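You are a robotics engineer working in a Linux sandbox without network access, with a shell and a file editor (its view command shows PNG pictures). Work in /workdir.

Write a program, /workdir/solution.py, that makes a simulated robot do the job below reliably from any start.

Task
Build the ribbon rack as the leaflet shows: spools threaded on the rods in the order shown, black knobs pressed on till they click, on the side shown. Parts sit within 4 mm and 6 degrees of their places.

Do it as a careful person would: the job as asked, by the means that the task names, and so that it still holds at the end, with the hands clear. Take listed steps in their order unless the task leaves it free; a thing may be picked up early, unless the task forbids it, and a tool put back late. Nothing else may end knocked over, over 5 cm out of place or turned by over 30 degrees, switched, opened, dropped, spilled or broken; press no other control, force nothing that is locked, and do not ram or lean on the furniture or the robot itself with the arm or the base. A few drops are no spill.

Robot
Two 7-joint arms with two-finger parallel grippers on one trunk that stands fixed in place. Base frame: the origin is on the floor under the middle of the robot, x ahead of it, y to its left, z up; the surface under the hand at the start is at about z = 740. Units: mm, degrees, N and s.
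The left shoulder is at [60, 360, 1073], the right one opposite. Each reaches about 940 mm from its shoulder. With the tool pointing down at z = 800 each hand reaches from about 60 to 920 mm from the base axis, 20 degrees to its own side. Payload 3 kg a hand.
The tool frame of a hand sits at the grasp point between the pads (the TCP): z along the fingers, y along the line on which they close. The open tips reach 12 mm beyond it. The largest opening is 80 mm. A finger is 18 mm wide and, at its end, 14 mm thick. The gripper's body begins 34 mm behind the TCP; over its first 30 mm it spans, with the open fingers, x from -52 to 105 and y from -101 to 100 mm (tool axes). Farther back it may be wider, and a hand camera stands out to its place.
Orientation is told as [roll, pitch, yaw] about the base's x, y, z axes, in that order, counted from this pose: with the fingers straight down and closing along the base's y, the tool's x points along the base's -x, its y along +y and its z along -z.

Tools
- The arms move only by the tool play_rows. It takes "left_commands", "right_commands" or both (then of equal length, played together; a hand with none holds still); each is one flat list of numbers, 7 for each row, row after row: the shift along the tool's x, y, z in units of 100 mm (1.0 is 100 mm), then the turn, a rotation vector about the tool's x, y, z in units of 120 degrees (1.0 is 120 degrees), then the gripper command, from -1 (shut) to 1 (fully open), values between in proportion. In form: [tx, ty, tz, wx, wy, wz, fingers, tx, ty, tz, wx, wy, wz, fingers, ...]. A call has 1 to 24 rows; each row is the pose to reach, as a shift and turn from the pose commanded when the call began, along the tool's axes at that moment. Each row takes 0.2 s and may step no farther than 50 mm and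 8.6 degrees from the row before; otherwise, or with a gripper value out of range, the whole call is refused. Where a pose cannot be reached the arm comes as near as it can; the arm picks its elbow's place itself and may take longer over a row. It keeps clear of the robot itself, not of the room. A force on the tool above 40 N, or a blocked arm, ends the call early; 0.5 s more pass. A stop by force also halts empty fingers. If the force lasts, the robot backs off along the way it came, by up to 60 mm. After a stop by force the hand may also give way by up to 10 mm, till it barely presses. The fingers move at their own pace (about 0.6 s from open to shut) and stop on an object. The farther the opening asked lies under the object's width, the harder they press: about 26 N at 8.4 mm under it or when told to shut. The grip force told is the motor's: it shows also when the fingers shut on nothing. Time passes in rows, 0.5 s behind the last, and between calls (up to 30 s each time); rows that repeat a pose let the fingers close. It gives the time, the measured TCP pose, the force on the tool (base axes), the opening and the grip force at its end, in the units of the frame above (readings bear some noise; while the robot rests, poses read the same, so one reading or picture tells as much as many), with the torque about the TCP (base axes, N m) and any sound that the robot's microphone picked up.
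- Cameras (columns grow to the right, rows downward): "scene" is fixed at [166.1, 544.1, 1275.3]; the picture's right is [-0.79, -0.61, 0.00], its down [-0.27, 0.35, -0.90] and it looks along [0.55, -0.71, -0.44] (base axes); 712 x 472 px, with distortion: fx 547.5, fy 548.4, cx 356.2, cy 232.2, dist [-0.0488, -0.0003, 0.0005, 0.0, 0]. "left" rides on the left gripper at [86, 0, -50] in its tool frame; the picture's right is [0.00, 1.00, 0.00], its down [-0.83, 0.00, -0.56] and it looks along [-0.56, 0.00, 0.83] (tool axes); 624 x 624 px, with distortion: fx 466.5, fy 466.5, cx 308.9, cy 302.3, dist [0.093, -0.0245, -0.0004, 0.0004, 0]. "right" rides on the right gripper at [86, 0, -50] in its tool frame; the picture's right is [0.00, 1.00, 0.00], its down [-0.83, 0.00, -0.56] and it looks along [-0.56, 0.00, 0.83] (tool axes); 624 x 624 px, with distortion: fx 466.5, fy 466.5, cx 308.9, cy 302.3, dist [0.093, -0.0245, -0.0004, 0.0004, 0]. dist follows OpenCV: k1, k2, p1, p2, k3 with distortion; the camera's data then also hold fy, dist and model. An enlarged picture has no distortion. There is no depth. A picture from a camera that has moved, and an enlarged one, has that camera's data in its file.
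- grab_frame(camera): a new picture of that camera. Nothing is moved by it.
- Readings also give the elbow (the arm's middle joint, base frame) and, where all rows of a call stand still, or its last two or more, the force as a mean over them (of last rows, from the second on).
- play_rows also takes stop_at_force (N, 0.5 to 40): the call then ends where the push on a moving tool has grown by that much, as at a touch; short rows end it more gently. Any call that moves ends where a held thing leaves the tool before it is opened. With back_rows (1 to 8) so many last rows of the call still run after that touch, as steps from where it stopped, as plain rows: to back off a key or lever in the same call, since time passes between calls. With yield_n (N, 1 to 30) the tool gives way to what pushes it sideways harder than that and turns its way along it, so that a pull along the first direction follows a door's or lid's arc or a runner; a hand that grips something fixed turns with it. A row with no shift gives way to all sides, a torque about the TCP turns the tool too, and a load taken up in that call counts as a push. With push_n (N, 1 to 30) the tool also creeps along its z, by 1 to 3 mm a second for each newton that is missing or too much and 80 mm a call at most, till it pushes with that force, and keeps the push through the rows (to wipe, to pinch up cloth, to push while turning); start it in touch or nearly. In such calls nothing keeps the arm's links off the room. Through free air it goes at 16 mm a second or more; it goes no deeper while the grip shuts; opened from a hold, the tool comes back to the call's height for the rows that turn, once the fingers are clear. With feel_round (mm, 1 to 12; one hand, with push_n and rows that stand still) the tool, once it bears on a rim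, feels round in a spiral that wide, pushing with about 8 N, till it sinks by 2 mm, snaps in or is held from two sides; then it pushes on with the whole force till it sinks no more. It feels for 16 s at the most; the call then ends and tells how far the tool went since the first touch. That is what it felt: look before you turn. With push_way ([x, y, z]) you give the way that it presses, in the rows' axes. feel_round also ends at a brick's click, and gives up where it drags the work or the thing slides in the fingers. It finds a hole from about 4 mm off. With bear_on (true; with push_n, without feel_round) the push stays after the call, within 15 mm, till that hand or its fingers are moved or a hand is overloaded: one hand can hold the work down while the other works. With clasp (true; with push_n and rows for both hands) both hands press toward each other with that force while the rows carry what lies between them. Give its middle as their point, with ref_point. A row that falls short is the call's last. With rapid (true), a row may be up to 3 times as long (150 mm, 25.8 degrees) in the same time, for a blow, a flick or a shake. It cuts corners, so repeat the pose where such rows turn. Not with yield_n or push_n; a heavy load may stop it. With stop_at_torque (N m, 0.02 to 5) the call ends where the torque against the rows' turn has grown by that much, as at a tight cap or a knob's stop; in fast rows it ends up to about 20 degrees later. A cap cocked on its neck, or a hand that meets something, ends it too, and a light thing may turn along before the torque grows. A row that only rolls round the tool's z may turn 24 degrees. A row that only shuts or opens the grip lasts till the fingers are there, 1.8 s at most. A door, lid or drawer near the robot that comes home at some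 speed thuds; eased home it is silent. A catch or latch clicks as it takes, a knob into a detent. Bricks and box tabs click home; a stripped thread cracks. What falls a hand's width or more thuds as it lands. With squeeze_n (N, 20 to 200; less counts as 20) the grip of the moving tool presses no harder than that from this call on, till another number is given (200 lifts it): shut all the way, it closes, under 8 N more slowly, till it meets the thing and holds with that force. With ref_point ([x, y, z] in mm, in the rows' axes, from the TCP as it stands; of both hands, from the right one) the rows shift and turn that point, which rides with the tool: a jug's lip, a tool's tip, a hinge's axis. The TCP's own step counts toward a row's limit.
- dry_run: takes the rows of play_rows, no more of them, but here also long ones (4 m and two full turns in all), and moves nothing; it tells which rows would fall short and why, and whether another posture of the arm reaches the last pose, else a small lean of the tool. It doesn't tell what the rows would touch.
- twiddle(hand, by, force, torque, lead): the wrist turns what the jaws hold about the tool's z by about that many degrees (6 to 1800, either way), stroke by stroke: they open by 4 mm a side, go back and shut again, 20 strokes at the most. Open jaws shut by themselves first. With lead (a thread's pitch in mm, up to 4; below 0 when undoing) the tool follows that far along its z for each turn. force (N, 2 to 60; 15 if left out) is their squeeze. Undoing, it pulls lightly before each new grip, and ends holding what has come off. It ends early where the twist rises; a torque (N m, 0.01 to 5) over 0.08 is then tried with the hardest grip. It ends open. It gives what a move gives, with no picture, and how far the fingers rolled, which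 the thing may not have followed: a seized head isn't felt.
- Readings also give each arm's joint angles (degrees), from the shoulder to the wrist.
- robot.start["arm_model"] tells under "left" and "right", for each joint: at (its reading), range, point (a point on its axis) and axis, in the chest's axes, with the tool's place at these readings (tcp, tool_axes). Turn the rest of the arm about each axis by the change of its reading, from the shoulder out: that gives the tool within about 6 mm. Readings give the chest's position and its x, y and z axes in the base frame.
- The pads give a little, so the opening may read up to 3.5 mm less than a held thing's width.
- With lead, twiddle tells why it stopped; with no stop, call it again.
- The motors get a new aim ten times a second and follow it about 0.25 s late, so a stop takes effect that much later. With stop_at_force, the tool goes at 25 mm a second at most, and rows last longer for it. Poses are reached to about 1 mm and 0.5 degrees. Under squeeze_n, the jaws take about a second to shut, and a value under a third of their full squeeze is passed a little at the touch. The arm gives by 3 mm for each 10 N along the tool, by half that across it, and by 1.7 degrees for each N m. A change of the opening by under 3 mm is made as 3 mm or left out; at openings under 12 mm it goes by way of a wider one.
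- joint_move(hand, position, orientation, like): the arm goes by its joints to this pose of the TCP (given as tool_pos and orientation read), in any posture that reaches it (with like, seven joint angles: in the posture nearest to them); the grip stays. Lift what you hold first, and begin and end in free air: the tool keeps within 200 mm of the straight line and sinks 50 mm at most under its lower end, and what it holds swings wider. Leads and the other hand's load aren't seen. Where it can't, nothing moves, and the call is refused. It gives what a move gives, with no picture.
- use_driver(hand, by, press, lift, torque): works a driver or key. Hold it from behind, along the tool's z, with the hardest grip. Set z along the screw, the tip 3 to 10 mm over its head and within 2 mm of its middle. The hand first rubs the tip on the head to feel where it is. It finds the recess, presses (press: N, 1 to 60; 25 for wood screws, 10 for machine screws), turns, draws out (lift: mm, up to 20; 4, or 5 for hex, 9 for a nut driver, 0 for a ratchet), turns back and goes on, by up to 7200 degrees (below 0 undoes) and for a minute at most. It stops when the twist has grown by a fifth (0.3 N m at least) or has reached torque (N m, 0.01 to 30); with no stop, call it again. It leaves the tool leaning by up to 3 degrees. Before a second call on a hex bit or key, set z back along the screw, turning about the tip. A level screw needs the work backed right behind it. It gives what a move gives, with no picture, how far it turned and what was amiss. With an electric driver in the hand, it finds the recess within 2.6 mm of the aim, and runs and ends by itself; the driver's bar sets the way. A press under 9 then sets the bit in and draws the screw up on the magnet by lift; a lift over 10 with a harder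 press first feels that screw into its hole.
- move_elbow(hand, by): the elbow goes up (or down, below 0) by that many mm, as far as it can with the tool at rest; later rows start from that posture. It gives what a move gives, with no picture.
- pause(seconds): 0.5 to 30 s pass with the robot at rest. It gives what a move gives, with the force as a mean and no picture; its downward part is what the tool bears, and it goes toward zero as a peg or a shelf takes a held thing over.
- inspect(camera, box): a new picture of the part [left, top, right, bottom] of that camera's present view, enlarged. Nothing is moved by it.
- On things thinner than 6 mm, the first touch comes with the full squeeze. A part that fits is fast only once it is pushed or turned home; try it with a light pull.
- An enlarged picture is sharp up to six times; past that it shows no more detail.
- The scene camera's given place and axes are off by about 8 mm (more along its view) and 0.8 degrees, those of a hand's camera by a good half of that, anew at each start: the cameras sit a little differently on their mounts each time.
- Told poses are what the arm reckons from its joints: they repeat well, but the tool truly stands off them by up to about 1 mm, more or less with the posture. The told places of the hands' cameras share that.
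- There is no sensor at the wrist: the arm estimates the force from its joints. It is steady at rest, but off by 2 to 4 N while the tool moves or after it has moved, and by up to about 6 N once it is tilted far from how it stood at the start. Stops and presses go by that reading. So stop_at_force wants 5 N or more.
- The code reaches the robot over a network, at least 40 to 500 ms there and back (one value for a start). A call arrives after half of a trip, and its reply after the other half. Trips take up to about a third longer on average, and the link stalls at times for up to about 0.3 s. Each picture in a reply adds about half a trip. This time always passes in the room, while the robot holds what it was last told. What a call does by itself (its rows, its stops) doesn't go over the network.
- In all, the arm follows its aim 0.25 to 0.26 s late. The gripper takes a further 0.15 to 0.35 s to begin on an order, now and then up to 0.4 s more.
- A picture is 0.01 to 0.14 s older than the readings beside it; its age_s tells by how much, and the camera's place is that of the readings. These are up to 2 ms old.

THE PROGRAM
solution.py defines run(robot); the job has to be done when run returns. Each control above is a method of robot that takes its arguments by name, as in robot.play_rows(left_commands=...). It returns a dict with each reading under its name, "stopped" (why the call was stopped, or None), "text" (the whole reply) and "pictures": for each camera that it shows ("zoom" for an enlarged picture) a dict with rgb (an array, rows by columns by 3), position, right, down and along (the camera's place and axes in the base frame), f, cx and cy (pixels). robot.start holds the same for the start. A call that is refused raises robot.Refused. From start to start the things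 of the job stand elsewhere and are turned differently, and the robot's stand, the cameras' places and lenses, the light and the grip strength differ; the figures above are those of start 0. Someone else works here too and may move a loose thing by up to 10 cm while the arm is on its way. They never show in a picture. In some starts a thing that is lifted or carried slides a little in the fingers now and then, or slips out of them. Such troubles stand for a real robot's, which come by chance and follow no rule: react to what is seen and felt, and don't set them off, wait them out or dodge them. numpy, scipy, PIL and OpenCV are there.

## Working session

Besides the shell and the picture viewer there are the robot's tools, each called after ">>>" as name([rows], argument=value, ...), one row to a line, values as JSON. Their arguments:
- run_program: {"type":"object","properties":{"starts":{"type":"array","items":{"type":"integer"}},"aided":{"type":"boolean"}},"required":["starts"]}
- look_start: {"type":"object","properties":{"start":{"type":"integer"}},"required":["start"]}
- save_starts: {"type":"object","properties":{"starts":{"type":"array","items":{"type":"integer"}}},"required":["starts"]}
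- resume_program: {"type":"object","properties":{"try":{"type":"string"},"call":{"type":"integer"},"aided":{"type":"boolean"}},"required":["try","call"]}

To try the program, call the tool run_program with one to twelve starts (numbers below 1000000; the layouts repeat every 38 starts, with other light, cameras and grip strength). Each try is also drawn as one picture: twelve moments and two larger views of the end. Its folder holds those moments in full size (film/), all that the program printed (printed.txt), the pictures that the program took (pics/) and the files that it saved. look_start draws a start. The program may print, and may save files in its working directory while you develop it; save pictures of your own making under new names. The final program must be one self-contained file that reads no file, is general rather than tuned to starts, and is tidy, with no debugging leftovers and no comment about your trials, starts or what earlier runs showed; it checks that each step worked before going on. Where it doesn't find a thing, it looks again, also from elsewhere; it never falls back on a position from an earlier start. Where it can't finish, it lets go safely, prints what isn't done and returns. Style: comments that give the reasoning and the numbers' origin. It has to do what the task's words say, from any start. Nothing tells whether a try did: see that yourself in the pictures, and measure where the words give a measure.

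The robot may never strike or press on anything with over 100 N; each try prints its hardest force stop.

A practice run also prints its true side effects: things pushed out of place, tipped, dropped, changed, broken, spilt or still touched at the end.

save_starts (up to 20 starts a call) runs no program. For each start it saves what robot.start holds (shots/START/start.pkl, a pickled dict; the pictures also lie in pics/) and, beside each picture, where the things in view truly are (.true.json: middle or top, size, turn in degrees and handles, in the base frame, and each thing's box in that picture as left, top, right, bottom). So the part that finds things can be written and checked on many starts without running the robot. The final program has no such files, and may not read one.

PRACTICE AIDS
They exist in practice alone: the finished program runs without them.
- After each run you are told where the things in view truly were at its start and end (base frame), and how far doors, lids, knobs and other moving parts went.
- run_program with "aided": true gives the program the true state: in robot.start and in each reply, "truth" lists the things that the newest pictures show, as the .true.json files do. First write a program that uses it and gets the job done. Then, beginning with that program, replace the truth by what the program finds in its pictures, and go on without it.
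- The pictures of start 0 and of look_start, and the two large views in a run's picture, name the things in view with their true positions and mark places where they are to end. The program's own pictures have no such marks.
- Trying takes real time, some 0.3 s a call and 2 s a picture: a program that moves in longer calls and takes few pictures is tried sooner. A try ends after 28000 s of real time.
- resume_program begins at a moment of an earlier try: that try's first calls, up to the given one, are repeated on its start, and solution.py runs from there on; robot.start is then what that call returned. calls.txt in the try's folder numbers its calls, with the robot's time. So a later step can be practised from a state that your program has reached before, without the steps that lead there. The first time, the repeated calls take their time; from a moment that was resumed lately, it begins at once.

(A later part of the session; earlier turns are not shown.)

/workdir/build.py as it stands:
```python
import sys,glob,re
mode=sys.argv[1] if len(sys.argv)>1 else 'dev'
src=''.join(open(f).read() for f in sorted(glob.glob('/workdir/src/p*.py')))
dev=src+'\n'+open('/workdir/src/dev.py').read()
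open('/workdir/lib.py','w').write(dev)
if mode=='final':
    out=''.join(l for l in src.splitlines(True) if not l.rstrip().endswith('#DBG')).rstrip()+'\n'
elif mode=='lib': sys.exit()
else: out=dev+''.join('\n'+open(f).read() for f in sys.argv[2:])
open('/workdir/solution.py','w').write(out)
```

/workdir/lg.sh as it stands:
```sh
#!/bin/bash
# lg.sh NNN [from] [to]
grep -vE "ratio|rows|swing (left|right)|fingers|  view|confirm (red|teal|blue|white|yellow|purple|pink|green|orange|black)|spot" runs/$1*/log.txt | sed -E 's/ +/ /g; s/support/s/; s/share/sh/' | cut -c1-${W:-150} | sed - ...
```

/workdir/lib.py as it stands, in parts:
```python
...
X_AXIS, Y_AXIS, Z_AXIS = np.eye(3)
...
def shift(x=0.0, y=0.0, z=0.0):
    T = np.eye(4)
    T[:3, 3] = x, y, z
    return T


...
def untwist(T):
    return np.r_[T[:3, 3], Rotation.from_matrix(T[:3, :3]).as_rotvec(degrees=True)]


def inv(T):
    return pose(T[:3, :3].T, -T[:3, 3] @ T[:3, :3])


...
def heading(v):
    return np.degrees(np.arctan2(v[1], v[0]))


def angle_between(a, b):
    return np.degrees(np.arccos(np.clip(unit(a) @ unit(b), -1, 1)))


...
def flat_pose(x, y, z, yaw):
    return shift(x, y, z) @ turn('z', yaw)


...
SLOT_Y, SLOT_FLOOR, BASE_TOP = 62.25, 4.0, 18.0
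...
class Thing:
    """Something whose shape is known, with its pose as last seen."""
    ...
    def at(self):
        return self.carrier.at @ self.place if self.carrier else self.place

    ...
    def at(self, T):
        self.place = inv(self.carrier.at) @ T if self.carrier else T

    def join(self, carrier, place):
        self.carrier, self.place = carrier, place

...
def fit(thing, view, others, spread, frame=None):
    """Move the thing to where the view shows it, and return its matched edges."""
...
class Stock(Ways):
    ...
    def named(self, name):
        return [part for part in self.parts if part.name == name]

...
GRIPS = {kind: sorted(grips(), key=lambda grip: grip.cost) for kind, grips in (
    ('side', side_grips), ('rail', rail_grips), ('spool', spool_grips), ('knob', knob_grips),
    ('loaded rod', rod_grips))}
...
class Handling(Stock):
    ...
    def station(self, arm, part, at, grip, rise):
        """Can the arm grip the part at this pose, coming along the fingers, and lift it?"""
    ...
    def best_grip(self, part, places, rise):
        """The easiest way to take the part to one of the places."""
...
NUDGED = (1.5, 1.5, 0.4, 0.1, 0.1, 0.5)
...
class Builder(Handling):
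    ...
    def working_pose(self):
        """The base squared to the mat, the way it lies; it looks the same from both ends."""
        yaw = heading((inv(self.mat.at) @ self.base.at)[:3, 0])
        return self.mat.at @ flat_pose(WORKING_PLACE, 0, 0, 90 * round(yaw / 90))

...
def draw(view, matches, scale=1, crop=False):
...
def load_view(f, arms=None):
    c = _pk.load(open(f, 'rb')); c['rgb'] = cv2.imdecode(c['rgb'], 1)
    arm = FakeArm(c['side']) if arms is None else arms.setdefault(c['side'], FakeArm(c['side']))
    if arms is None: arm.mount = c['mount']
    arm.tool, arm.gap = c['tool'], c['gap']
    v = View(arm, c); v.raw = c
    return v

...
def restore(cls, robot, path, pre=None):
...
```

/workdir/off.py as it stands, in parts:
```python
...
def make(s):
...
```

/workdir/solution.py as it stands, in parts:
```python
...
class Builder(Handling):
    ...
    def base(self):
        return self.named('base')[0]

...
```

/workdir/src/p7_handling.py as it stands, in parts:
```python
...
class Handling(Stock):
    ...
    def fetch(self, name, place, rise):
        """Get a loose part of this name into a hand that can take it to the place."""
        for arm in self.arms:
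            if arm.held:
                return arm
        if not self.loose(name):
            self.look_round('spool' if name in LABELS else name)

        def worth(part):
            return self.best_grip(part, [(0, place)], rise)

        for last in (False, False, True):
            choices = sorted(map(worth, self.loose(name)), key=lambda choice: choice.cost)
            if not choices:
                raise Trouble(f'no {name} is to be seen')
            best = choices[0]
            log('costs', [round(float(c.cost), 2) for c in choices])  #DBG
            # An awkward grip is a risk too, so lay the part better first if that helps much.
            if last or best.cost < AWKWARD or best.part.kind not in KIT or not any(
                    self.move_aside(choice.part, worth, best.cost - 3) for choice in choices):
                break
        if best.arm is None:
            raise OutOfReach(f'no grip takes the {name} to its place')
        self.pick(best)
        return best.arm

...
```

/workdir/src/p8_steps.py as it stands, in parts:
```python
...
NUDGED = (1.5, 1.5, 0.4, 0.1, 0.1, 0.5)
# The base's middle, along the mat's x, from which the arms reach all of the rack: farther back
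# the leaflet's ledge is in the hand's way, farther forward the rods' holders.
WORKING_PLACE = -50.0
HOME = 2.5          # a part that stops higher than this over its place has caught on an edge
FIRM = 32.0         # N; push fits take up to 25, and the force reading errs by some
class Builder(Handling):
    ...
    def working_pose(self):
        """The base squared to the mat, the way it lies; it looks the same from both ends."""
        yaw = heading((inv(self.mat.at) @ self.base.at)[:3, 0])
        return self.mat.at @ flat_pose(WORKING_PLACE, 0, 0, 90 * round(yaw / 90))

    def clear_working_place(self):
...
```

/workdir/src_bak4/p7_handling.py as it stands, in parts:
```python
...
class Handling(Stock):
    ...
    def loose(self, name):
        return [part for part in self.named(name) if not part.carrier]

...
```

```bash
                if self.missing(kind) and self.go_to(arm, poses):""","""            for poses in self.viewpoints(arm):
                if kind in KIT and self.missing(kind) and self.go_to(arm, poses):""")
open(p,'w').write(s)

# ---- p3
p='/workdir/src/p3_arm.py'; s=open(p).read()
s=s.replace('''class Arm:
''','''class Link:
    """Passes calls on to the robot and keeps the sounds that come with any reply."""

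    def __init__(self, robot):
        self.robot, self.start, self.Refused = robot, robot.start, robot.Refused
        self.heard = []

    def call(self, name, **arguments):
        reply = getattr(self.robot, name)(**arguments)
        if reply.get('heard'):
            self.heard.append(str(reply['heard']))
        return reply


class Arm:
''')
s=s.replace("self.robot.play_rows(\n                **{","self.robot.call(\n                'play_rows', **{").replace("self.robot.play_rows(\n            **{","self.robot.call(\n            'play_rows', **{")
s=s.replace("self.robot.inspect(camera","self.robot.call('inspect', camera").replace("self.robot.joint_move(\n                hand=","self.robot.call(\n                'joint_move', hand=")
s=s.replace("def play(self, goal, step=45.0, gap=None, rest=0, **options):","def play(self, goal, step=45.0, turn_step=8.0, rest=0, **options):")
s=s.replace("        self.asked_gap = self.asked_gap if gap is None else float(np.clip(gap, 0, OPEN))\n","")
s=s.replace("np.linalg.norm(way[3:]) / 8)) + 1","np.linalg.norm(way[3:]) / turn_step)) + 1")
s=s.replace("None if 'push_n' in options else self.aim @ twist(way * now / count))","self.aim @ twist(way * now / count))")
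s=s.replace('''    def look(self):''','''    def wait(self, seconds):
        self.note(self.robot.call('pause', seconds=seconds), self.aim)

    def look(self):''')
open(p,'w').write(s)
p='/workdir/src/p5_ways.py'; s=open(p).read()
s=s.replace("""        self.robot = robot
        self.arms = [Arm(robot, 'left'), Arm(robot, 'right')]""","""        self.robot = Link(robot)
        self.arms = [Arm(self.robot, 'left'), Arm(self.robot, 'right')]""")
open(p,'w').write(s)

p='/workdir/src/dev.py'; s=open(p).read()
s=s.replace("getattr(arm.robot, '_n', 0)","getattr(arm.robot.robot, '_n', 0)")
a=s.index('_PRE = [0]'); b=s.index('def _plain')
s=s[:a]+'''_PRE = [0]
def checkpoint(w, name):
    link = w.robot; n = w.ncalls = _PRE[0] + link.robot._n - 1
    w.robot = None
    for a in w.arms: a.robot = None; a.reading = {k: v for k, v in a.reading.items() if k != 'pictures'}
    _pk.dump(_plain(w), open(f'state_{name}.pkl', 'wb'))
    w.robot = link
    for a in w.arms: a.robot = link
    log('CHECKPOINT', name, 'call', n, 't', max(a.reading['t'] for a in w.arms), 'clock', round(_time.time() - _T0))
_T0 = _time.time()
'''+s[b:]
s=s.replace(".load()); w.robot = robot",".load()); w.robot = robot = robot and Link(robot)")
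a=s.index('def truth_of')
s=s[:a]+'''_TRUTH = [None]
def truth_of(arm, word):
    return [(t['name'][-9:], t['centre'], t['yaw'], t['tilt']) for t in _TRUTH[0] or [] if any(x in t['name'] for x in word.split())]
def go_on(robot, path, first, last=99, pre=None):
    w = restore(Builder, robot, path, pre)
    for k, (name, step, args) in enumerate(w.steps(), 1):
        if first < k <= last:
            w.persist(step, *args); checkpoint(w, k)
    return w
'''
s=s.replace("    _N[0] += 1\n","    _N[0] += 1; _TRUTH[0] = reply.get('truth')\n")
open(p,'w').write(s)
s=open('/workdir/off.py').read()
s=s.replace("def __init__(s,st): s.start=st; s._n=0","def __init__(s,st): s.start=st; s._n=0; s.Refused=ValueError")
s=s.replace("w.parts.append(Thing('base',flat_pose(c[0],c[1],MAT_Z,yaw))); w.true_yaw","w.base=Thing('base',flat_pose(c[0],c[1],MAT_Z,yaw)); w.parts.append(w.base); w.rods=w.of_kind('rod'); w.true_yaw")
open('/workdir/off.py','w').write(s)
E
python3 build.py lib; cat > f3.py <<'E'
import sys,time,off
from lib import *
import lib
lib.log=lambda *a:None
for s in map(int,sys.argv[1:]):
    w=off.make(s); M=w.mat.at; out=[]; t0=time.process_time()
    def do(name,place,rise,on,pl=None):
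        t=time.process_time()
        cs=sorted((w.best_grip(p,[(0,place)],rise) for p in w.loose(name)),key=lambda c:c.cost)
        if not cs: return
        c=cs[0]; out.append(f'{name[:3]} {c.cost:.1f}{c.arm.side[0] if c.arm else ""}'+(f'({time.process_time()-t:.0f}s)' if time.process_time()-t>4 else ''))
        c.part.join(on,inv(on.at)@(place if pl is None else pl)); return c
    do('side',w.base.at@shift(0,-SLOT_Y,4),50,w.base)
    w.base.at=w.working_pose(); B=w.base.at
    do('side',B@shift(0,SLOT_Y,4),50,w.base)
    for k in('rear','front'):
        x,z=RAIL_PLACES[k]; do('rail',B@shift(x,0,z)@turn('z',90),35,w.base)
    for (k,cols),rod in zip(SPOOL_ORDER.items(),w.rods):
        for i,c in enumerate(cols):
            rests=42+20*i; low=max(114,rests+1)
            do(c,rod.at@shift(z=low),161-low+40,rod,rod.at@shift(z=rests))
        w.parts=[p for p in w.parts if p.carrier is not rod]; rod.kind=rod.name='loaded rod'
        x,z=ROD_PLACES[k]; c=do('loaded rod',B@shift(x,83.5,z)@turn('x',90),75,w.base)
        if c.arm: out.append(str(round(angle_between(c.grip.tool[:3,2],-Z_AXIS))))
    print(s,' '.join(out),f'{time.process_time()-t0:.0f}s',flush=True)
E
(timeout 500 python3 f3.py 0 1 2 3 4 > /tmp/o1 2>&1 &  timeout 500 python3 f3.py 12 21 26 9 17 > /tmp/o2 2>&1; wait); cat /tmp/o1 /tmp/o2
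```

```text
0 sid 0.0r sid 1.4r rai 1.7r rai 1.8l blu 1.9l pur 1.0r pin 1.0r(6s) whi 2.2r(4s) loa 2.0r 55 red 1.0r ora 1.2r yel 1.0r gre 1.0r(5s) tea 2.2r loa 2.0r 55 36s
1 sid 0.0r sid 0.0l rai 1.8r rai 1.1l blu 2.2l pur 1.0r pin 1.1l whi 2.3r(4s) loa 2.0r(4s) 55 red 1.0r ora 1.0r(6s) yel 1.1l(4s) gre 1.0r tea 2.4r loa 2.0r 55 40s
2 sid 0.0r sid 0.2l rai 3.3r rai 1.1l blu 3.0l pur 1.0r pin 1.0l whi 1.0r loa 2.0r 55 red 1.0r ora 1.0l yel 1.0r gre 1.0r(5s) tea 2.1r loa 2.0r 55 35s
3 sid 0.0r sid 0.7l rai 1.6r(5s) rai 1.1l blu 2.8l pur 1.0r pin 1.0l whi 2.3r loa 2.0r 55 red 1.0r ora 1.0r(6s) yel 1.0r gre 1.0r tea 0.5r loa 2.0r 55 37s
4 sid 0.0r sid 0.7l rai 2.6r rai 18.2l blu 3.1l pur 1.0r pin 1.0l whi 2.2r loa 2.0r(4s) 55 red 1.0r ora 1.1l yel 1.0r gre 1.1l tea 2.3r loa 2.0r 55 36s
12 sid 0.0l sid 1.2r rai 1.6l rai 13.1r blu 3.3l pur 1.0r pin 1.0l whi 2.2r(4s) loa 2.1r 55 red 1.0r ora 1.0l yel 1.0r(5s) gre 1.1r(6s) tea 2.4r loa 2.1r 55 40s
21 sid 0.5r sid inf rai 2.2l rai inf(4s) blu 3.1l pur 1.0r pin 1.0l whi 2.2r(4s) loa 2.1r 55 red 1.0r ora 1.0l yel 1.0r gre 1.0l(6s) tea 2.2r loa 2.1r 55 42s
26 sid 0.5r sid inf rai 2.2l rai 13.0r blu 3.1l pur 1.0r pin 1.0l whi 2.2r loa 2.1r 55 red 1.0r ora 1.0l yel 1.0r gre 1.0l(4s) tea 2.2r loa 2.1r 55 34s
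9 sid 0.3l sid inf rai 6.7l(6s) rai 10.7r blu 6.8l pur 1.0r pin 1.0l whi 2.3r loa 2.1r 55 red 1.0r ora 1.0l yel 1.0r(5s) gre 1.1l tea 2.2r loa 2.0r 55 41s
17 sid 0.6r sid 0.0l rai 6.3r rai 11.1l blu 3.2l pur 1.0r pin 1.1l whi 2.3r(5s) loa 2.1r 55 red 1.0r ora 1.0l yel 1.0r(5s) gre 1.1l tea 2.2r loa 2.0r 55 42s
```

```bash
cd /workdir && cat > /tmp/a.py <<'E'
import sys; sys.path.insert(0,'/workdir')
import off
from lib import *
for s in (9,21,12):
    w=off.make(s); M=w.mat.at
    print(s,'M',M[:3,3].round(),'base',untwist(inv(M)@w.base.at).round())
    for y0 in (-SLOT_Y,SLOT_Y):
      for k in (0,1):
        w=off.make(s); a,b=w.named('side')[::1-2*k]
        c1=w.best_grip(a,[(0,w.base.at@shift(0,y0,4))],50).cost
        a.join(w.base,shift(0,y0,4)); w.base.at=w.working_pose(); P=w.base.at@shift(0,-y0,4)
        c2=w.best_grip(b,[(0,P)],50).cost
        print('  slot',y0,'from stand',round((inv(M)@b.at)[1,3]*-1),round(c1,1),round(c2,1),[(arm.side[0],''.join('P' if w.station(arm,b,b.at,g,35) else '-' for g in GRIPS['side']),''.join('S' if w.station(arm,b,P,g,50) else '-' for g in GRIPS['side'])) for arm in w.arms])
E
python3 /tmp/a.py
```

```text
9 M [793.  68. 749.] base [-49.  -6.   0.   0.   0.   2.]
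  slot -62.25 from stand 138 0.3 inf [('l', '------', 'SS-S--'), ('r', '------', '---S--')]
  slot -62.25 from stand -138 0.7 0.0 [('l', 'PP-P--', 'SS-S--'), ('r', '------', '---S--')]
  slot 62.25 from stand 138 0.0 0.7 [('l', '------', 'SS-S--'), ('r', '-P-P--', 'SS-S--')]
  slot 62.25 from stand -138 1.6 inf [('l', '------', 'SS-S--'), ('r', '------', 'SS-S--')]
21 M [795. -40. 749.] base [ 23.  13.   0.   0.   0. -88.]
  slot -62.25 from stand 138 0.8 inf [('l', '------', '------'), ('r', 'PP-P--', '------')]
  slot -62.25 from stand -138 0.5 inf [('l', 'PP-P--', '------'), ('r', '------', '------')]
  slot 62.25 from stand 138 inf inf [('l', '------', 'SS-S--'), ('r', '------', 'SS-S--')]
  slot 62.25 from stand -138 inf 0.5 [('l', 'PP-P--', 'SS-S--'), ('r', '------', 'SS-S--')]
12 M [745.  10. 749.] base [ 22.   3.   0.   0.   0. -82.]
  slot -62.25 from stand 138 0.0 1.2 [('l', '---P--', 'SS-S--'), ('r', 'PP-P--', 'S-----')]
  slot -62.25 from stand -138 0.3 0.2 [('l', 'PP-P--', 'SS-S--'), ('r', '------', 'S-----')]
  slot 62.25 from stand 138 inf inf [('l', '------', 'SS-S--'), ('r', '------', 'SS-S--')]
  slot 62.25 from stand -138 inf 0.0 [('l', 'PP-P--', 'SS-S--'), ('r', '------', 'SS-S--')]
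```

```bash
cd /workdir && python3 - <<'E'
p='/workdir/src/p8_steps.py'; s=open(p).read()
s=s.replace("""# The base's middle, along the mat's x, from which the arms reach all of the rack: farther back
# the leaflet's ledge is in the hand's way, farther forward the rods' holders.
WORKING_PLACE = -50.0
""","""# The arms reach all of the rack only with the base's front edge drawn up to the rods' holders,
# which begin at -156 on the mat.
WORKING_EDGE = -152.0
""")
s=s.replace("""        yaw = heading((inv(self.mat.at) @ self.base.at)[:3, 0])
        return self.mat.at @ flat_pose(WORKING_PLACE, 0, 0, 90 * round(yaw / 90))
""","""        yaw = 90 * round(heading((inv(self.mat.at) @ self.base.at)[:3, 0]) / 90)
        return self.mat.at @ flat_pose(WORKING_EDGE + (87 if yaw % 180 else 102), 0, 0, yaw)
""")
open(p,'w').write(s)
p='/workdir/src/p7_handling.py'; s=open(p).read()
s=s.replace("""        for last in (False, False, True):
            choices = sorted(map(worth, self.loose(name)), key=lambda choice: choice.cost)
""","""        for last in (False, False, True):
            parts = self.loose(name)
            if name == 'side':      # the farther one would block the nearer one's stand
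                parts = [min(parts, key=lambda side: np.linalg.norm(side.middle - place[:3, 3]))]
            choices = sorted(map(worth, parts), key=lambda choice: choice.cost)
""")
open(p,'w').write(s)
s=open('/workdir/f3.py').read()
s=s.replace("for p in w.loose(name)),key","for p in (w.loose(name) if name!='side' else [min(w.loose(name),key=lambda q:np.linalg.norm(q.middle-place[:3,3]))])),key")
s=s.replace("out.append(f'{name[:3]}","(c.cost>4 or name in('side','rail')) and out.append(f'{name[:3]}").replace("        if c.arm: out.append(str(round(angle_between(c.grip.tool[:3,2],-Z_AXIS))))\n","")
open('/workdir/f3.py','w').write(s)
E
python3 build.py lib; export OMP_NUM_THREADS=1 OPENBLAS_NUM_THREADS=1; (timeout 570 python3 f3.py 12 21 26 9 5 6 7 8 10 11 13 14 15 16 18 19 > /tmp/o1 2>&1 &  timeout 570 python3 f3.py 20 22 23 24 25 27 28 29 30 31 32 33 34 35 36 37 > /tmp/o2 2>&1; wait); cat /tmp/o1 /tmp/o2
```

```text
12 sid 0.3r sid 0.0l rai 2.9l rai 16.8r 40s
21 sid 0.8l sid 1.5r rai 2.7l rai inf(4s) 40s
26 sid 0.5r sid inf rai 2.7l rai 16.8r 36s
9 sid 0.7r sid 0.0l rai 6.7l(6s) rai 10.7r blu 6.8l 39s
5 sid 0.0r sid 0.5l rai 4.6r(5s) rai 1.0l 42s
6 sid 0.0r sid 0.0l rai 2.3r rai 2.0l 39s
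7 sid 0.0r sid 0.0l rai 1.8l rai 1.1r 36s
8 sid 0.7r sid 0.0l rai 2.9l(6s) rai 1.0r 40s
10 sid 0.3r sid 0.0l rai 4.8l rai 1.1r 34s
11 sid 0.0r sid 0.0l rai 2.1l rai 1.1r 42s
13 sid 0.9r sid 0.0l rai 2.3l rai 2.4r whi inf 38s
14 sid 0.0r sid 0.1l rai 0.6r rai 1.7l 41s
15 sid 0.0r sid 0.0l rai 2.0l rai 1.1r 38s
16 sid 0.0r sid 0.0l rai 2.0r rai 2.7l 35s
20 sid 0.7r sid 0.0l rai 3.2l(5s) rai 1.4r tea 6.9r 41s
22 sid 0.0r sid 0.0l rai 2.1l rai 1.1r 37s
23 sid 0.0r sid 0.5l rai 5.0r(5s) rai 0.1l 38s
24 sid 0.3r sid 0.0l rai 4.8l rai 1.1r 38s
25 sid 0.0r sid 0.5l rai 4.1r(5s) rai 1.0l tea 7.7r 39s
27 sid 0.7r sid 0.0l rai 4.3l(5s) rai 1.0r 42s
28 sid 0.0r sid 0.7l rai 2.4r rai 10.7l blu 7.2l red inf 38s
29 sid 0.0r sid 0.3l rai 3.4r rai 1.1l 39s
30 sid 0.1r sid 0.0l rai 0.7l rai 1.1r 38s
31 sid 0.0r sid 0.0l rai 1.3r rai 1.1l blu 7.0l tea 7.8r 39s
32 sid 0.0r sid 0.0l rai 1.5r rai 1.1l whi inf 39s
33 sid 0.0r sid 0.0l rai 4.4l rai inf whi 7.1r 47s
34 sid 0.0r sid 0.0l rai 2.4r rai 10.7r 41s
35 sid 0.3r sid 0.0l rai 4.8l rai 1.1r 32s
```

```bash
cd /workdir && python3 build.py dev && python3 -m pyflakes solution.py 2>/dev/null | head
```

```text
(no output)
```

>>> run_program(starts=[0,1], aided=true)

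```text
start 0: the program ran to its end; ended at 503 s after 303 calls; force stops 0; side effects: none; picture: runs/023_start0/film.png
truly, at the start (base frame, mm): ribbon rack base middle [759.0, -122.0, 758.0], turned 97.0 degrees; notched rack side middle [795.0, -2.0, 811.0], turned -90.0 degrees; cross rail middle [800.0, 50.0, 759.0], turned -2.0 degrees; ribbon rod middle [615.0, -30.0, 822.0], turned -90.0 degrees; small red ribbon spool middle [721.0, -493.0, 759.0], turned 163.0 degrees; small orange ribbon spool middle [551.0, 91.0, 757.0], turned 91.0 degrees; small yellow ribbon spool middle [654.0, -353.0, 759.0], turned -94.0 degrees; small green ribbon spool middle [655.0, 59.0, 759.0], turned -24.0 degrees; small teal ribbon spool middle [856.0, -398.0, 759.0], turned -90.0 degrees; notched rack side middle [795.0, -278.0, 811.0], turned -90.0 degrees; cross rail middle [800.0, -330.0, 759.0], turned 2.0 degrees; ribbon rod middle [615.0, -250.0, 822.0], turned -90.0 degrees; small blue ribbon spool middle [856.0, 118.0, 759.0], turned -90.0 degrees; small purple ribbon spool middle [636.0, -494.0, 759.0], turned 74.0 degrees; small pink ribbon spool middle [600.0, 177.0, 759.0], turned 119.0 degrees; small white ribbon spool middle [815.0, -480.0, 759.0], turned -90.0 degrees
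truly, at the end (base frame, mm): ribbon rack base middle [751.0, -115.0, 758.0], turned 95.0 degrees; notched rack side middle [693.0, 121.0, 811.0], turned -90.0 degrees; cross rail middle [800.0, 50.0, 759.0], turned -2.0 degrees; ribbon rod middle [615.0, -30.0, 822.0], turned -90.0 degrees; small red ribbon spool middle [721.0, -493.0, 759.0], turned 163.0 degrees; small orange ribbon spool middle [551.0, 91.0, 757.0], turned 91.0 degrees; small yellow ribbon spool middle [654.0, -353.0, 759.0], turned -94.0 degrees; small green ribbon spool middle [655.0, 59.0, 759.0], turned -24.0 degrees; small teal ribbon spool middle [856.0, -398.0, 759.0], turned -90.0 degrees; notched rack side middle [667.0, -426.0, 811.0], turned 90.0 degrees; cross rail middle [800.0, -330.0, 759.0], turned 2.0 degrees; ribbon rod middle [615.0, -250.0, 822.0], turned -90.0 degrees; small blue ribbon spool middle [856.0, 118.0, 759.0], turned -90.0 degrees; small purple ribbon spool middle [636.0, -494.0, 759.0], turned 74.0 degrees; small pink ribbon spool middle [600.0, 177.0, 759.0], turned 119.0 degrees; small white ribbon spool middle [815.0, -480.0, 759.0], turned -90.0 degrees
Trouble: the side does not go into its slot.
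Trouble: the side does not go into its slot.
Trouble: the side does not go into its slot.
Trouble: the side does not go into its slot.
Trouble: the side does not go into its slot.
Trouble: the side does not go into its slot.
Not done: the right side, the left side, the rear rail, the front rail, the blue spool, the purple spool, the pink spool, the white spool, the black spool, setting the upper knob on, pressing the upper knob home, laying the upper rod in, the red spool, the orange spool, the yellow spool, the green spool, the teal spool, setting the lower knob on, pressing the lower knob home, laying the lower rod in.

start 1: the program ran to its end; ended at 130 s after 60 calls; force stops 0; side effects: none; picture: runs/023_start1/film.png
truly, at the start (base frame, mm): ribbon rack base middle [732.0, -31.0, 758.0], turned -90.0 degrees; notched rack side middle [756.0, 107.0, 811.0], turned -90.0 degrees; cross rail middle [761.0, 159.0, 759.0], turned -2.0 degrees; ribbon rod middle [576.0, 78.0, 822.0], turned -90.0 degrees; small red ribbon spool middle [726.0, -289.0, 759.0], turned -90.0 degrees; small orange ribbon spool middle [537.0, 215.0, 759.0], turned -114.0 degrees; small yellow ribbon spool middle [596.0, -247.0, 759.0], turned -28.0 degrees; small green ribbon spool middle [509.0, 86.0, 756.0], turned -39.0 degrees; small teal ribbon spool middle [820.0, -289.0, 759.0], turned -90.0 degrees; notched rack side middle [758.0, -169.0, 811.0], turned -90.0 degrees; cross rail middle [763.0, -221.0, 759.0], turned 2.0 degrees; ribbon rod middle [578.0, -142.0, 822.0], turned -90.0 degrees; small blue ribbon spool middle [816.0, 227.0, 759.0], turned -90.0 degrees; small purple ribbon spool middle [684.0, -371.0, 759.0], turned -90.0 degrees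; small pink ribbon spool middle [604.0, 322.0, 759.0], turned 92.0 degrees; small white ribbon spool middle [779.0, -371.0, 759.0], turned -90.0 degrees
truly, at the end (base frame, mm): ribbon rack base middle [732.0, -31.0, 758.0], turned -90.0 degrees; notched rack side middle [756.0, 107.0, 811.0], turned -90.0 degrees; cross rail middle [761.0, 159.0, 759.0], turned -2.0 degrees; ribbon rod middle [576.0, 78.0, 822.0], turned -90.0 degrees; small red ribbon spool middle [726.0, -289.0, 759.0], turned -90.0 degrees; small orange ribbon spool middle [537.0, 215.0, 759.0], turned -114.0 degrees; small yellow ribbon spool middle [596.0, -247.0, 759.0], turned -28.0 degrees; small green ribbon spool middle [509.0, 86.0, 756.0], turned -39.0 degrees; small teal ribbon spool middle [820.0, -289.0, 759.0], turned -90.0 degrees; notched rack side middle [745.0, -87.0, 773.0], turned -63.0 degrees; cross rail middle [763.0, -221.0, 759.0], turned 2.0 degrees; ribbon rod middle [578.0, -142.0, 822.0], turned -90.0 degrees; small blue ribbon spool middle [816.0, 227.0, 759.0], turned -90.0 degrees; small purple ribbon spool middle [684.0, -371.0, 759.0], turned -90.0 degrees; small pink ribbon spool middle [604.0, 322.0, 759.0], turned 92.0 degrees; small white ribbon spool middle [779.0, -371.0, 759.0], turned -90.0 degrees
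Trouble: the side has slipped out of the right hand.
Trouble: the side is not where it was.
Trouble: the side is not where it was.
Trouble: the side is not where it was.
Trouble: the side is not where it was.
Trouble: the side is not where it was.
Not done: the right side, the left side, the rear rail, the front rail, the blue spool, the purple spool, the pink spool, the white spool, the black spool, setting the upper knob on, pressing the upper knob home, laying the upper rod in, the red spool, the orange spool, the yellow spool, the green spool, the teal spool, setting the lower knob on, pressing the lower knob home, laying the lower rod in.
```

```bash
cd /workdir; W=170 ./lg.sh 023_start0 1 48 | grep -v found; echo; tail -n +1 runs/023_start1/log.txt | sed -n '/^pick side/,$p' | grep -vE "ratio|spot|confirm (red|teal|blue|white|yellow|purple|pink|green|orange|black)" | sed -E 's/ +/ /g' | cut -c1-330 | head -24; grep -c . runs/023_start1/calls.txt; sed -n '28,48p' runs/023_start1/calls.txt | tr '\n' ';'
```

```text
 mat [[0.79, 0.63], [0.48, 0.64], [0.46, 0.6], [0.37, 0.62]]
 calibrated left [ 3.79 -4.15 -2.14 0.03 0.04 0.06] [0.09, 0.25, 0.2, 0.19, 0.16, 0.25, 0.26, 0.19, 0.12, 0.15, 0.3, 0.28, 0.18, 0.17, 0.14, 0.17, 0.25, 0.17, 0.19, 0.2, 
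 calibrated left [ 3.79 -4.15 -2.14 0.03 0.04 0.06] [0.09, 0.26, 0.2, 0.19, 0.16, 0.25, 0.26, 0.19, 0.13, 0.15, 0.3, 0.27, 0.17, 0.17, 0.14, 0.17, 0.26, 0.17, 0.19, 0.2, 
 calibrated right [-3.46 -0.61 -4.21 0.3 0.35 0.21] [0.42, 0.19, 0.27, 0.26, 0.35, 0.32, 0.41, 0.08, 0.11, 0.26, 0.25, 0.23, 0.18, 0.16, 0.17, 0.26, 0.32, 0.16, 0.19, 0.3
 calibrated right [-3.46 -0.61 -4.22 0.3 0.35 0.21] [0.42, 0.19, 0.27, 0.26, 0.35, 0.32, 0.41, 0.08, 0.11, 0.27, 0.25, 0.23, 0.18, 0.16, 0.17, 0.26, 0.32, 0.16, 0.19, 0.3
 mat [[0.78, 0.64], [0.37, 0.64], [0.35, 0.63], [0.49, 0.47]]
 confirm knob s 0.8 sh 1.0 True moved [ 0. -0.9 -0.6 -0.8 0. -0. ] at [ 609.9 -200.4 760.7]
 confirm knob s 0.9 sh 1.0 True moved [ 0. -0.7 -0.7 -0.3 0. 0. ] at [ 524.6 -128.6 751.7]
 confirm rail s 0.96 sh 1.0 True moved [-0.1 0.3 -0.1 -0.1 0. -0. ] at [799.8 49.6 758.9]
 confirm rail s 0.96 sh 1.0 True moved [-0.6 -0.1 -0.1 0.1 0. 0.1] at [ 799.5 -330.7 758.9]
 confirm rail s 0.96 sh 1.0 True moved [ 0.2 -0.3 0. 0. -0. 0.1] at [800. 49.3 759. ]
 confirm rail s 0.93 sh 1.0 True moved [ 0.4 0.6 0.1 -0. -0. -0.2] at [ 799.9 -330.1 759. ]
aside knob 12 4.47
pick knob right cost 4.5 [ 0. 6. 5. 47. -47. 81.] 40 tool z [-0.34 -0.32 -0.89] t 48.3
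 confirm knob s 0.95 sh 1.0 True moved [ 0.9 -0.1 -0.4 -0. -0.2 0. ] at [ 610.7 -200.8 760.6]
 confirm knob s 0.9 sh 1.0 True moved [-0. 0. 0.1 -0. 0.1 -0. ] at [ 610.7 -200.8 760.6]
 hold knob s 0.98 sh 0.73 moved [-1.45 0.34 0.57 0. 2.5 -0.04]
 hold knob s 1.0 sh 0.73 moved [-0.07 0.01 0.05 0.04 0.13 -0.07]
 confirm knob s 0.93 sh 1.0 True moved [ 2.2 1.3 0.2 0.2 -0.1 0. ] at [ 592.3 -166.1 760.6]
CHECKPOINT 1 call 44 t 92.4 clock 119
costs [0.0]
pick side right cost 0.0 [ 13. 0. 93. 0. 180. 0.] 34 tool z [ 0. 0. -1.] t 92.4
 confirm side s 0.88 sh 0.89 True moved [-0.6 -2.1 0.9 -0.3 0. -0.3] at [ 794.8 -278.9 812.4]
 confirm rail s 0.92 sh 0.8 True moved [-0.5 -0.6 0. -0. -0. 0. ] at [ 799.4 -330.7 759. ]
 confirm side s 0.87 sh 0.81 True moved [-0.9 0.5 0.4 0. 0.1 -0. ] at [ 793.9 -278.4 812.8]
 hold side s 0.9 sh 0.55 moved [ 0.24 -0.21 -1.51 -0.16 -0.31 -0.08]
 hold side s 0.91 sh 0.55 moved [ 0.28 0.01 -0.42 -0.07 0.48 -0.09]
 confirm base s 1.0 sh 0.33 True moved [-0.4 0.5 -0.5 -0. 0. -0. ] at [ 758.5 -122.4 757.5]
 hold side s 0.92 sh 0.55 moved [ 0.08 0.01 -0.07 -0.08 -0. -0.07]
 confirm base s 1.0 sh 0.26 True moved [ 0.3 -0. -0.3 -0. 0. -0. ] at [ 758.8 -122.4 757.7]
SIDE left 0 (-1.5, 8, 0) 13.6
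 hold side s 0.92 sh 0.55 moved [-0.02 0. 0.05 -0.06 0.07 -0.04]
 confirm base s 1.0 sh 0.26 True moved [ 0.1 0.2 -0.3 -0. 0. 0.1] at [ 758.9 -122.3 757.7]
SIDE left 0 (-1.5, 8, 0) 12.8

pick side right cost 0.0 [ 13. 0. 93. 0. 180. 0.] 34 tool z [ 0. 0. -1.] t 49.3
 fingers right 34 -> 34.6 grip 0.2 F [ 0.2 1.6 -0.8] 
 swing right [ 771.8 -166.7 916.7] err [ 0.1 0.3 0.3 0.1 0.2 -0. ] gap 34.6 [15 43 0 77 0 60 15] dq 0.6 t 71.5 
 view v012 call 31 seen-aim [-0.29 -0.13 -0.74] [-0.11 0.09 -0.13]
 confirm side support 0.9 share 0.9 True moved [-1.1 -0.1 0.3 0.2 0.1 -0.1] at [ 757.9 -167.4 811.8]
 rows right [ 771.1 -167.6 882.6] err [-0.1 -0.1 -0.3 0.3 0. -0. ] F [ 0.5 0.7 -2.1] gap 34.6 [15 46 0 78 0 56 15] {'stop_at_force': 10.0} 
 view v013 call 33 seen-aim [ 0.17 -0.34 0.32] [-0.27 0.01 -0.02]
 confirm side support 0.91 share 0.89 True moved [-1. 0.4 0.6 0.3 0.1 0.2] at [ 757. -167.2 812.4]
 rows right [ 770. -167.4 843.2] err [ 0. -0.1 -0.3 0. -0.1 0.1] F [ 1.1 0.3 -3.3] gap 34.6 [15 49 1 78 0 53 15] {'stop_at_force': 10.0} 
 fingers right 0 -> 12.0 grip 27.1 F [ 0.8 0.3 -3. ] 
 rows right [ 769.7 -167.6 878.2] err [ 0.2 -0.2 0.1 -0.1 -0. 0. ] F [ 1.8 0.6 -3.2] gap 11.3 [15 46 1 79 0 56 15] 
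 view v014 call 37 seen-aim [-0.25 -0.2 -0.22] [ 0.05 -0.01 0.01]
 hold side support 0.81 share 0.62 moved [ 0.4 0.15 1.58 -0.37 1.36 -0.09]
 swing right [747.2 -94.1 898.1] err [-1.3 -0.7 -0.9 0.3 -0. -0.1] gap 0.0 [21 44 1 79 -2 56 22] dq 0.7 t 83.8 {'stopped': 'stopped (right hand): the held thing left the tool; the commanded pose is now the measured one', 'stopped (right hand)': 'the held thing left the tool; the commanded pose is now the measured one'}
TROUBLE the side has slipped out of the right hand
costs [0.0]
pick side right cost 0.0 [ 13. 0. 93. 0. 180. 0.] 34 tool z [-0.03 0.01 -1. ] t 88.8
 fingers right 34 -> 34.1 grip 0.1 F [-0.6 0.8 -1.9] 
 swing right [718.3 -29.6 943.1] err [ 0. -0.1 0.6 0. -0.2 -0.1] gap 34.1 [19 36 8 90 -1 44 32] dq 0.5 t 92.7 
 swing right [ 771.2 -168.8 951. ] err [ 0.1 -0.5 0.1 -0. 0.1 -0.1] gap 34.1 [16 42 -1 74 2 65 13] dq 0.2 t 94.5 
 view v015 call 44 seen-aim [-0.01 -0.89 -0.23] [ 0.01 -0.02 0.01]
 confirm side support 0.37 share 0.89 False moved [-1.1 -1.2 0.2 -2.3 -0.1 -0.4] at [ 754.3 -165.9 846.2]
 confirm rail support 0.95 share 0.88 True moved [-0.3 0. 0. -0. -0. 0.1] at [ 763.3 -219.6 759. ]
TROUBLE the side is not where it was
60
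28 49.8 s inspect;29 69.4 s play_rows;30 71.5 s joint_move;31 72.0 s inspect;32 74.9 s play_rows;33 75.3 s inspect;34 78.4 s play_rows;35 79.9 s play_rows;36 81.5 s play_rows;37 81.9 s inspect;38 83.8 s joint_move;39 86.3 s pause;40 88.8 s pause;41 90.4 s play_rows;42 92.7 s joint_move;43 94.5 s joint_move;44 95.0 s inspect;45 97.9 s pause;46 100.4 s pause;47 100.9 s inspect;48 103.8 s pause;
```

View /workdir/runs/023_start1/film.png

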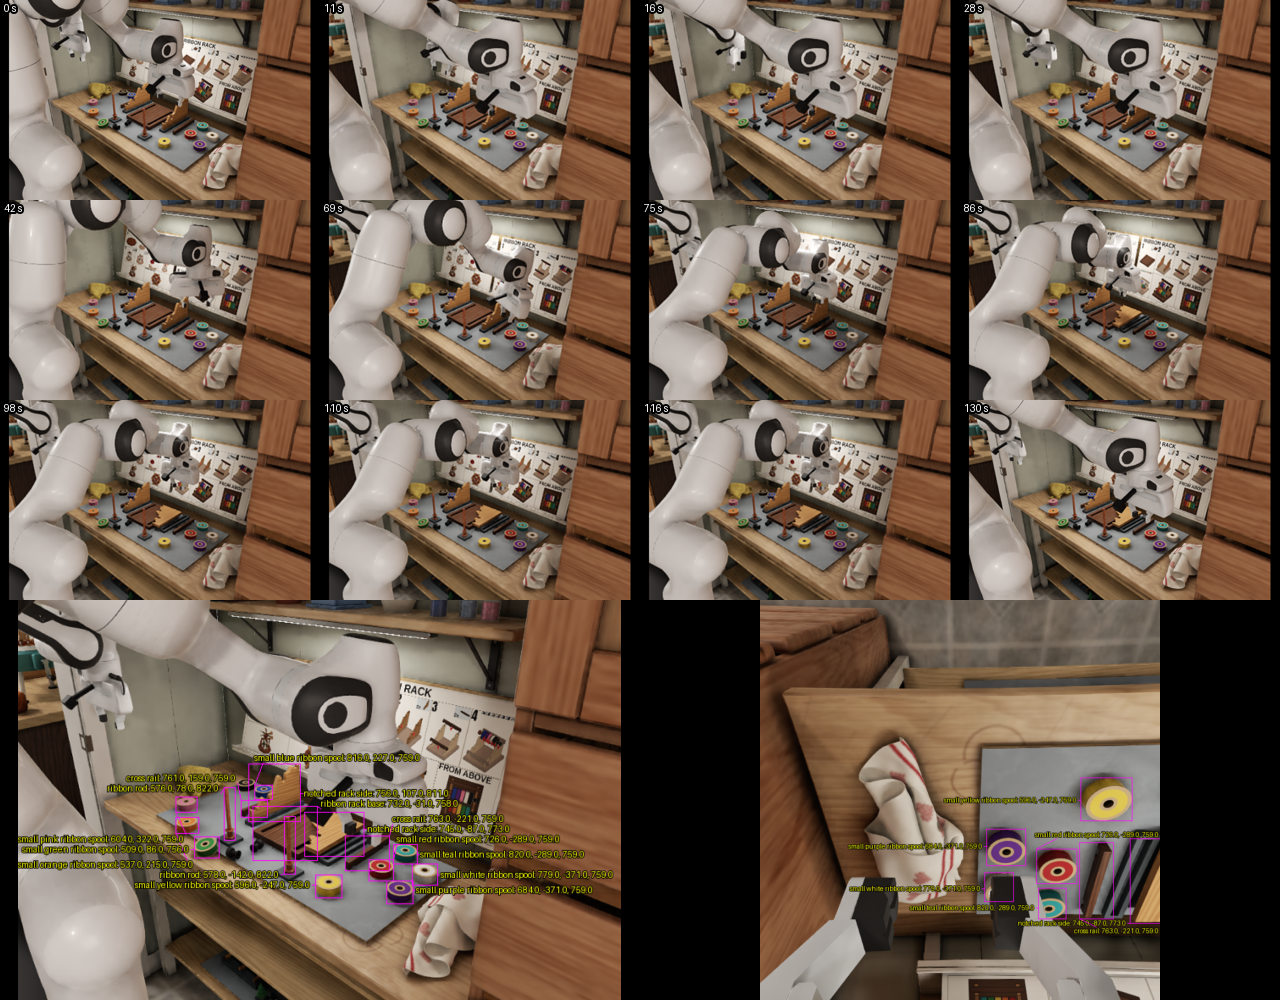

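```bash
cd /workdir && stat -c '%y %n' runs/023_start*/v001.pkl runs/023_start*/log.txt | cut -c12-19,36-; grep "SIDE left" runs/023_start0/log.txt | cut -c10- | tr '\n' ';'; echo; sed -n '/^pick side/,$p' runs/023_start0/log.txt | grep -E "rows|view|SIDE" | sed -E 's/ +/ /g; s/\{.stop_at.*stopped.*/STOP/; s/\{.*//; s/gap [0-9.]+ \[.*\]//' | sed -n '7,30p' | cut -c1-150; cat > /tmp/a.py <<'E'
import sys,glob; sys.path.insert(0,'/workdir')
from lib import *
from PIL import Image
w=restore(Builder,None,'/workdir/runs/023_start0/state_1.pkl')
ims=[]
for f in sorted(glob.glob('/workdir/runs/023_start0/v0*.pkl'))[20:22]:
    v=load_view(f); print(f,[(t['name'][-9:], t['centre'], t['yaw'], t['tilt']) for t in v.raw['truth'] if 'side' in t['name'] or 'base' in t['name']])
    side=Thing('side',v.tool@v.raw['held'][2]); es=fit(side,v,[],(2,.7,2,.5,2,.5),v.tool)
    eb=fit(w.base,v,[side,w.base],NUDGED); print(untwist(inv(w.base.at)@side.at), w.base.at[:3,3],heading(w.base.at[:3,0]))
    ims.append(np.array(draw(v,[es,eb],1)))
Image.fromarray(np.hstack(ims)).resize((1600,800),Image.BICUBIC).save('/workdir/v/a.png')
E
python3 /tmp/a.py
```

```text
02:30:57 runs/023_start0/v001.pkl
02:30:58 runs/023_start1/v001.pkl
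02:50:13 runs/023_start0/log.txt
02:33:15 runs/023_start1/log.txt
 0 (-1.5, 8, 0) 13.6; 0 (-1.5, 8, 0) 12.8; 3 (0, -4, 0) 3.5; -3 (-1.5, 8, 0) 17.1; 0 (-1.5, 8, 0) 12.8; 0 (0, -4, 0) 3.4; 3 (0, -4, 0) 3.4; -3 (-1.5, 8, 0) 16.8; 0 (-1.5, 8, 0) 10.9; 0 (0, -4, 0) 3.3; 3 (0, -4, 0) 5.2; -3 (-1.5, 8, 0) 18.6; 0 (0, -4, 0) 4.9; 0 (0, -4, 0) 4.7; 3 (0, -4, 0) 8.2; -3 (2.5, 10, 2.5) 19.3; 0 (-1.5, 8, 0) 12.3; 0 (0, -4, 0) 3.2; 3 (-1.5, 8, 0) 16.8; -3 (-1.5, 8, 0) 17.0; 0 (-1.5, 8, 0) 12.3; 0 (-1.5, 8, 0) 13.6; 3 (-1.5, 8, 0) 17.1; -3 (-1.5, 8, 0) 12.2;
 view v020 call 55 seen-aim [-0.14 0.25 -0.36] [-0.08 0.08 -0.12]
 rows right [ 778.2 -182.3 867.5] err [-0.1 0.3 -0.2 -0.1 -0.3 0.1] F [-0.9 0.3 -1.5]  
 view v021 call 57 seen-aim [ 0.04 -0.25 0.21] [ 0.02 -0.22 -0.03]
 rows right [ 778.4 -182.5 864.9] err [ 0.1 0.1 0.4 -0. -0.3 -0. ] F [-0.7 0.1 -1.2]  
 rows right [ 778.2 -182.6 858.4] err [ 0.3 0. -0.1 -0. -0.3 -0. ] F [ 0.1 -0.3 -0.2]  
 rows right [ 774.8 -183.3 858.1] err [-0.2 -0.2 0.2 -0.1 -0.3 -0. ] F [ 0.4 -0.7 -0.2]  
 rows right [ 776.9 -183.2 857.7] err [ 1.7 -0.4 -5.8 -0.1 -0.8 -0.1] F [-0.4 0.2 2.5]  STOP
SIDE left 0 (-1.5, 8, 0) 13.6
 rows right [ 777. -183. 863.2] err [-0.1 0.2 0.9 -0.1 -0. -0. ] F [ 0.2 -0.1 -0.8]  
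 rows right [ 778.9 -182.6 867.8] err [-0.4 -0. -0.5 -0.2 0.1 -0.1] F [-0.4 0. -2. ]  
 view v022 call 64 seen-aim [ 0.26 -0.16 0.1 ] [0.15 0.16 0.1 ]
 rows right [ 779. -181.9 865.2] err [-0.4 0.5 0.2 -0.2 0.2 -0.1] F [-0.1 -2. -0.2]  
 rows right [ 779.1 -182.2 858. ] err [-0.5 0.2 0.4 -0.2 0.2 -0.1] F [ 0.3 -0.8 0.3]  
 rows right [ 775.4 -182.4 858.7] err [-0.8 0.4 -0.2 -0.1 0.2 -0.1] F [ 1.6 -1.6 -1.3]  
 rows right [ 775.9 -182.3 857.1] err [ 2.8 0.4 -5.1 -0.1 -1.5 -0.1] F [ 0.8 0. -0.2]  STOP
SIDE left 0 (-1.5, 8, 0) 12.8
 rows right [ 776.1 -182.3 863.4] err [-0.2 -0. 0.9 -0. -0.1 0. ] F [ 0. 0.7 -2.1]  
 rows right [ 779.1 -182.4 867.5] err [-0.5 -0. -0.1 0.1 0.2 -0.1] F [-0.7 -0.2 -1.5]  
 view v023 call 71 seen-aim [ 0.44 -0.11 -0.03] [-0.09 0.24 0.07]
 rows right [ 778.2 -179.9 866.1] err [ 0.2 -0.7 -0.7 0.4 0.1 -0.3] F [ 1. -2.1 2.2]  
 rows right [ 778.3 -180. 858.4] err [ 0.1 -0.8 -0. 0.5 0.1 -0.1] F [ 0. -2.3 0.7]  
 rows right [ 774. -179.9 858.5] err [ 0.4 -0.1 -0.1 0.3 0.1 0. ] F [ 1.9 -0.9 -1. ]  
 rows right [ 778.6 -179.5 851.5] err [-0.1 -0.3 0.5 -0. -0. 0.1] F [-0.3 -0.4 -0.2]  
 rows right [ 778.8 -179.4 847.5] err [ 1.1 -0.2 -7.6 0.1 -0. 0. ] F [-1.2 -0.1 1.1]  STOP
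/workdir/runs/023_start0/v021.pkl [('rack base', [759.0, -122.0, 758.0], 97.0, 0), ('rack side', [795.0, -2.0, 811.0], -90.0, 0), ('rack side', [768.0, -184.0, 835.0], -83.0, 3)]
[  1.88 -62.32  27.3    0.    -2.82   0.02] [ 759.2  -122.36  748.47] 7.018582910562706
/workdir/runs/023_start0/v022.pkl [('rack base', [759.0, -122.0, 758.0], 97.0, 0), ('rack side', [795.0, -2.0, 811.0], -90.0, 0), ('rack side', [769.0, -184.0, 835.0], -83.0, 3)]
[  1.75 -62.24  27.19   0.16  -2.38   0.04] [ 759.2  -122.2   748.57] 7.065802119752317
```

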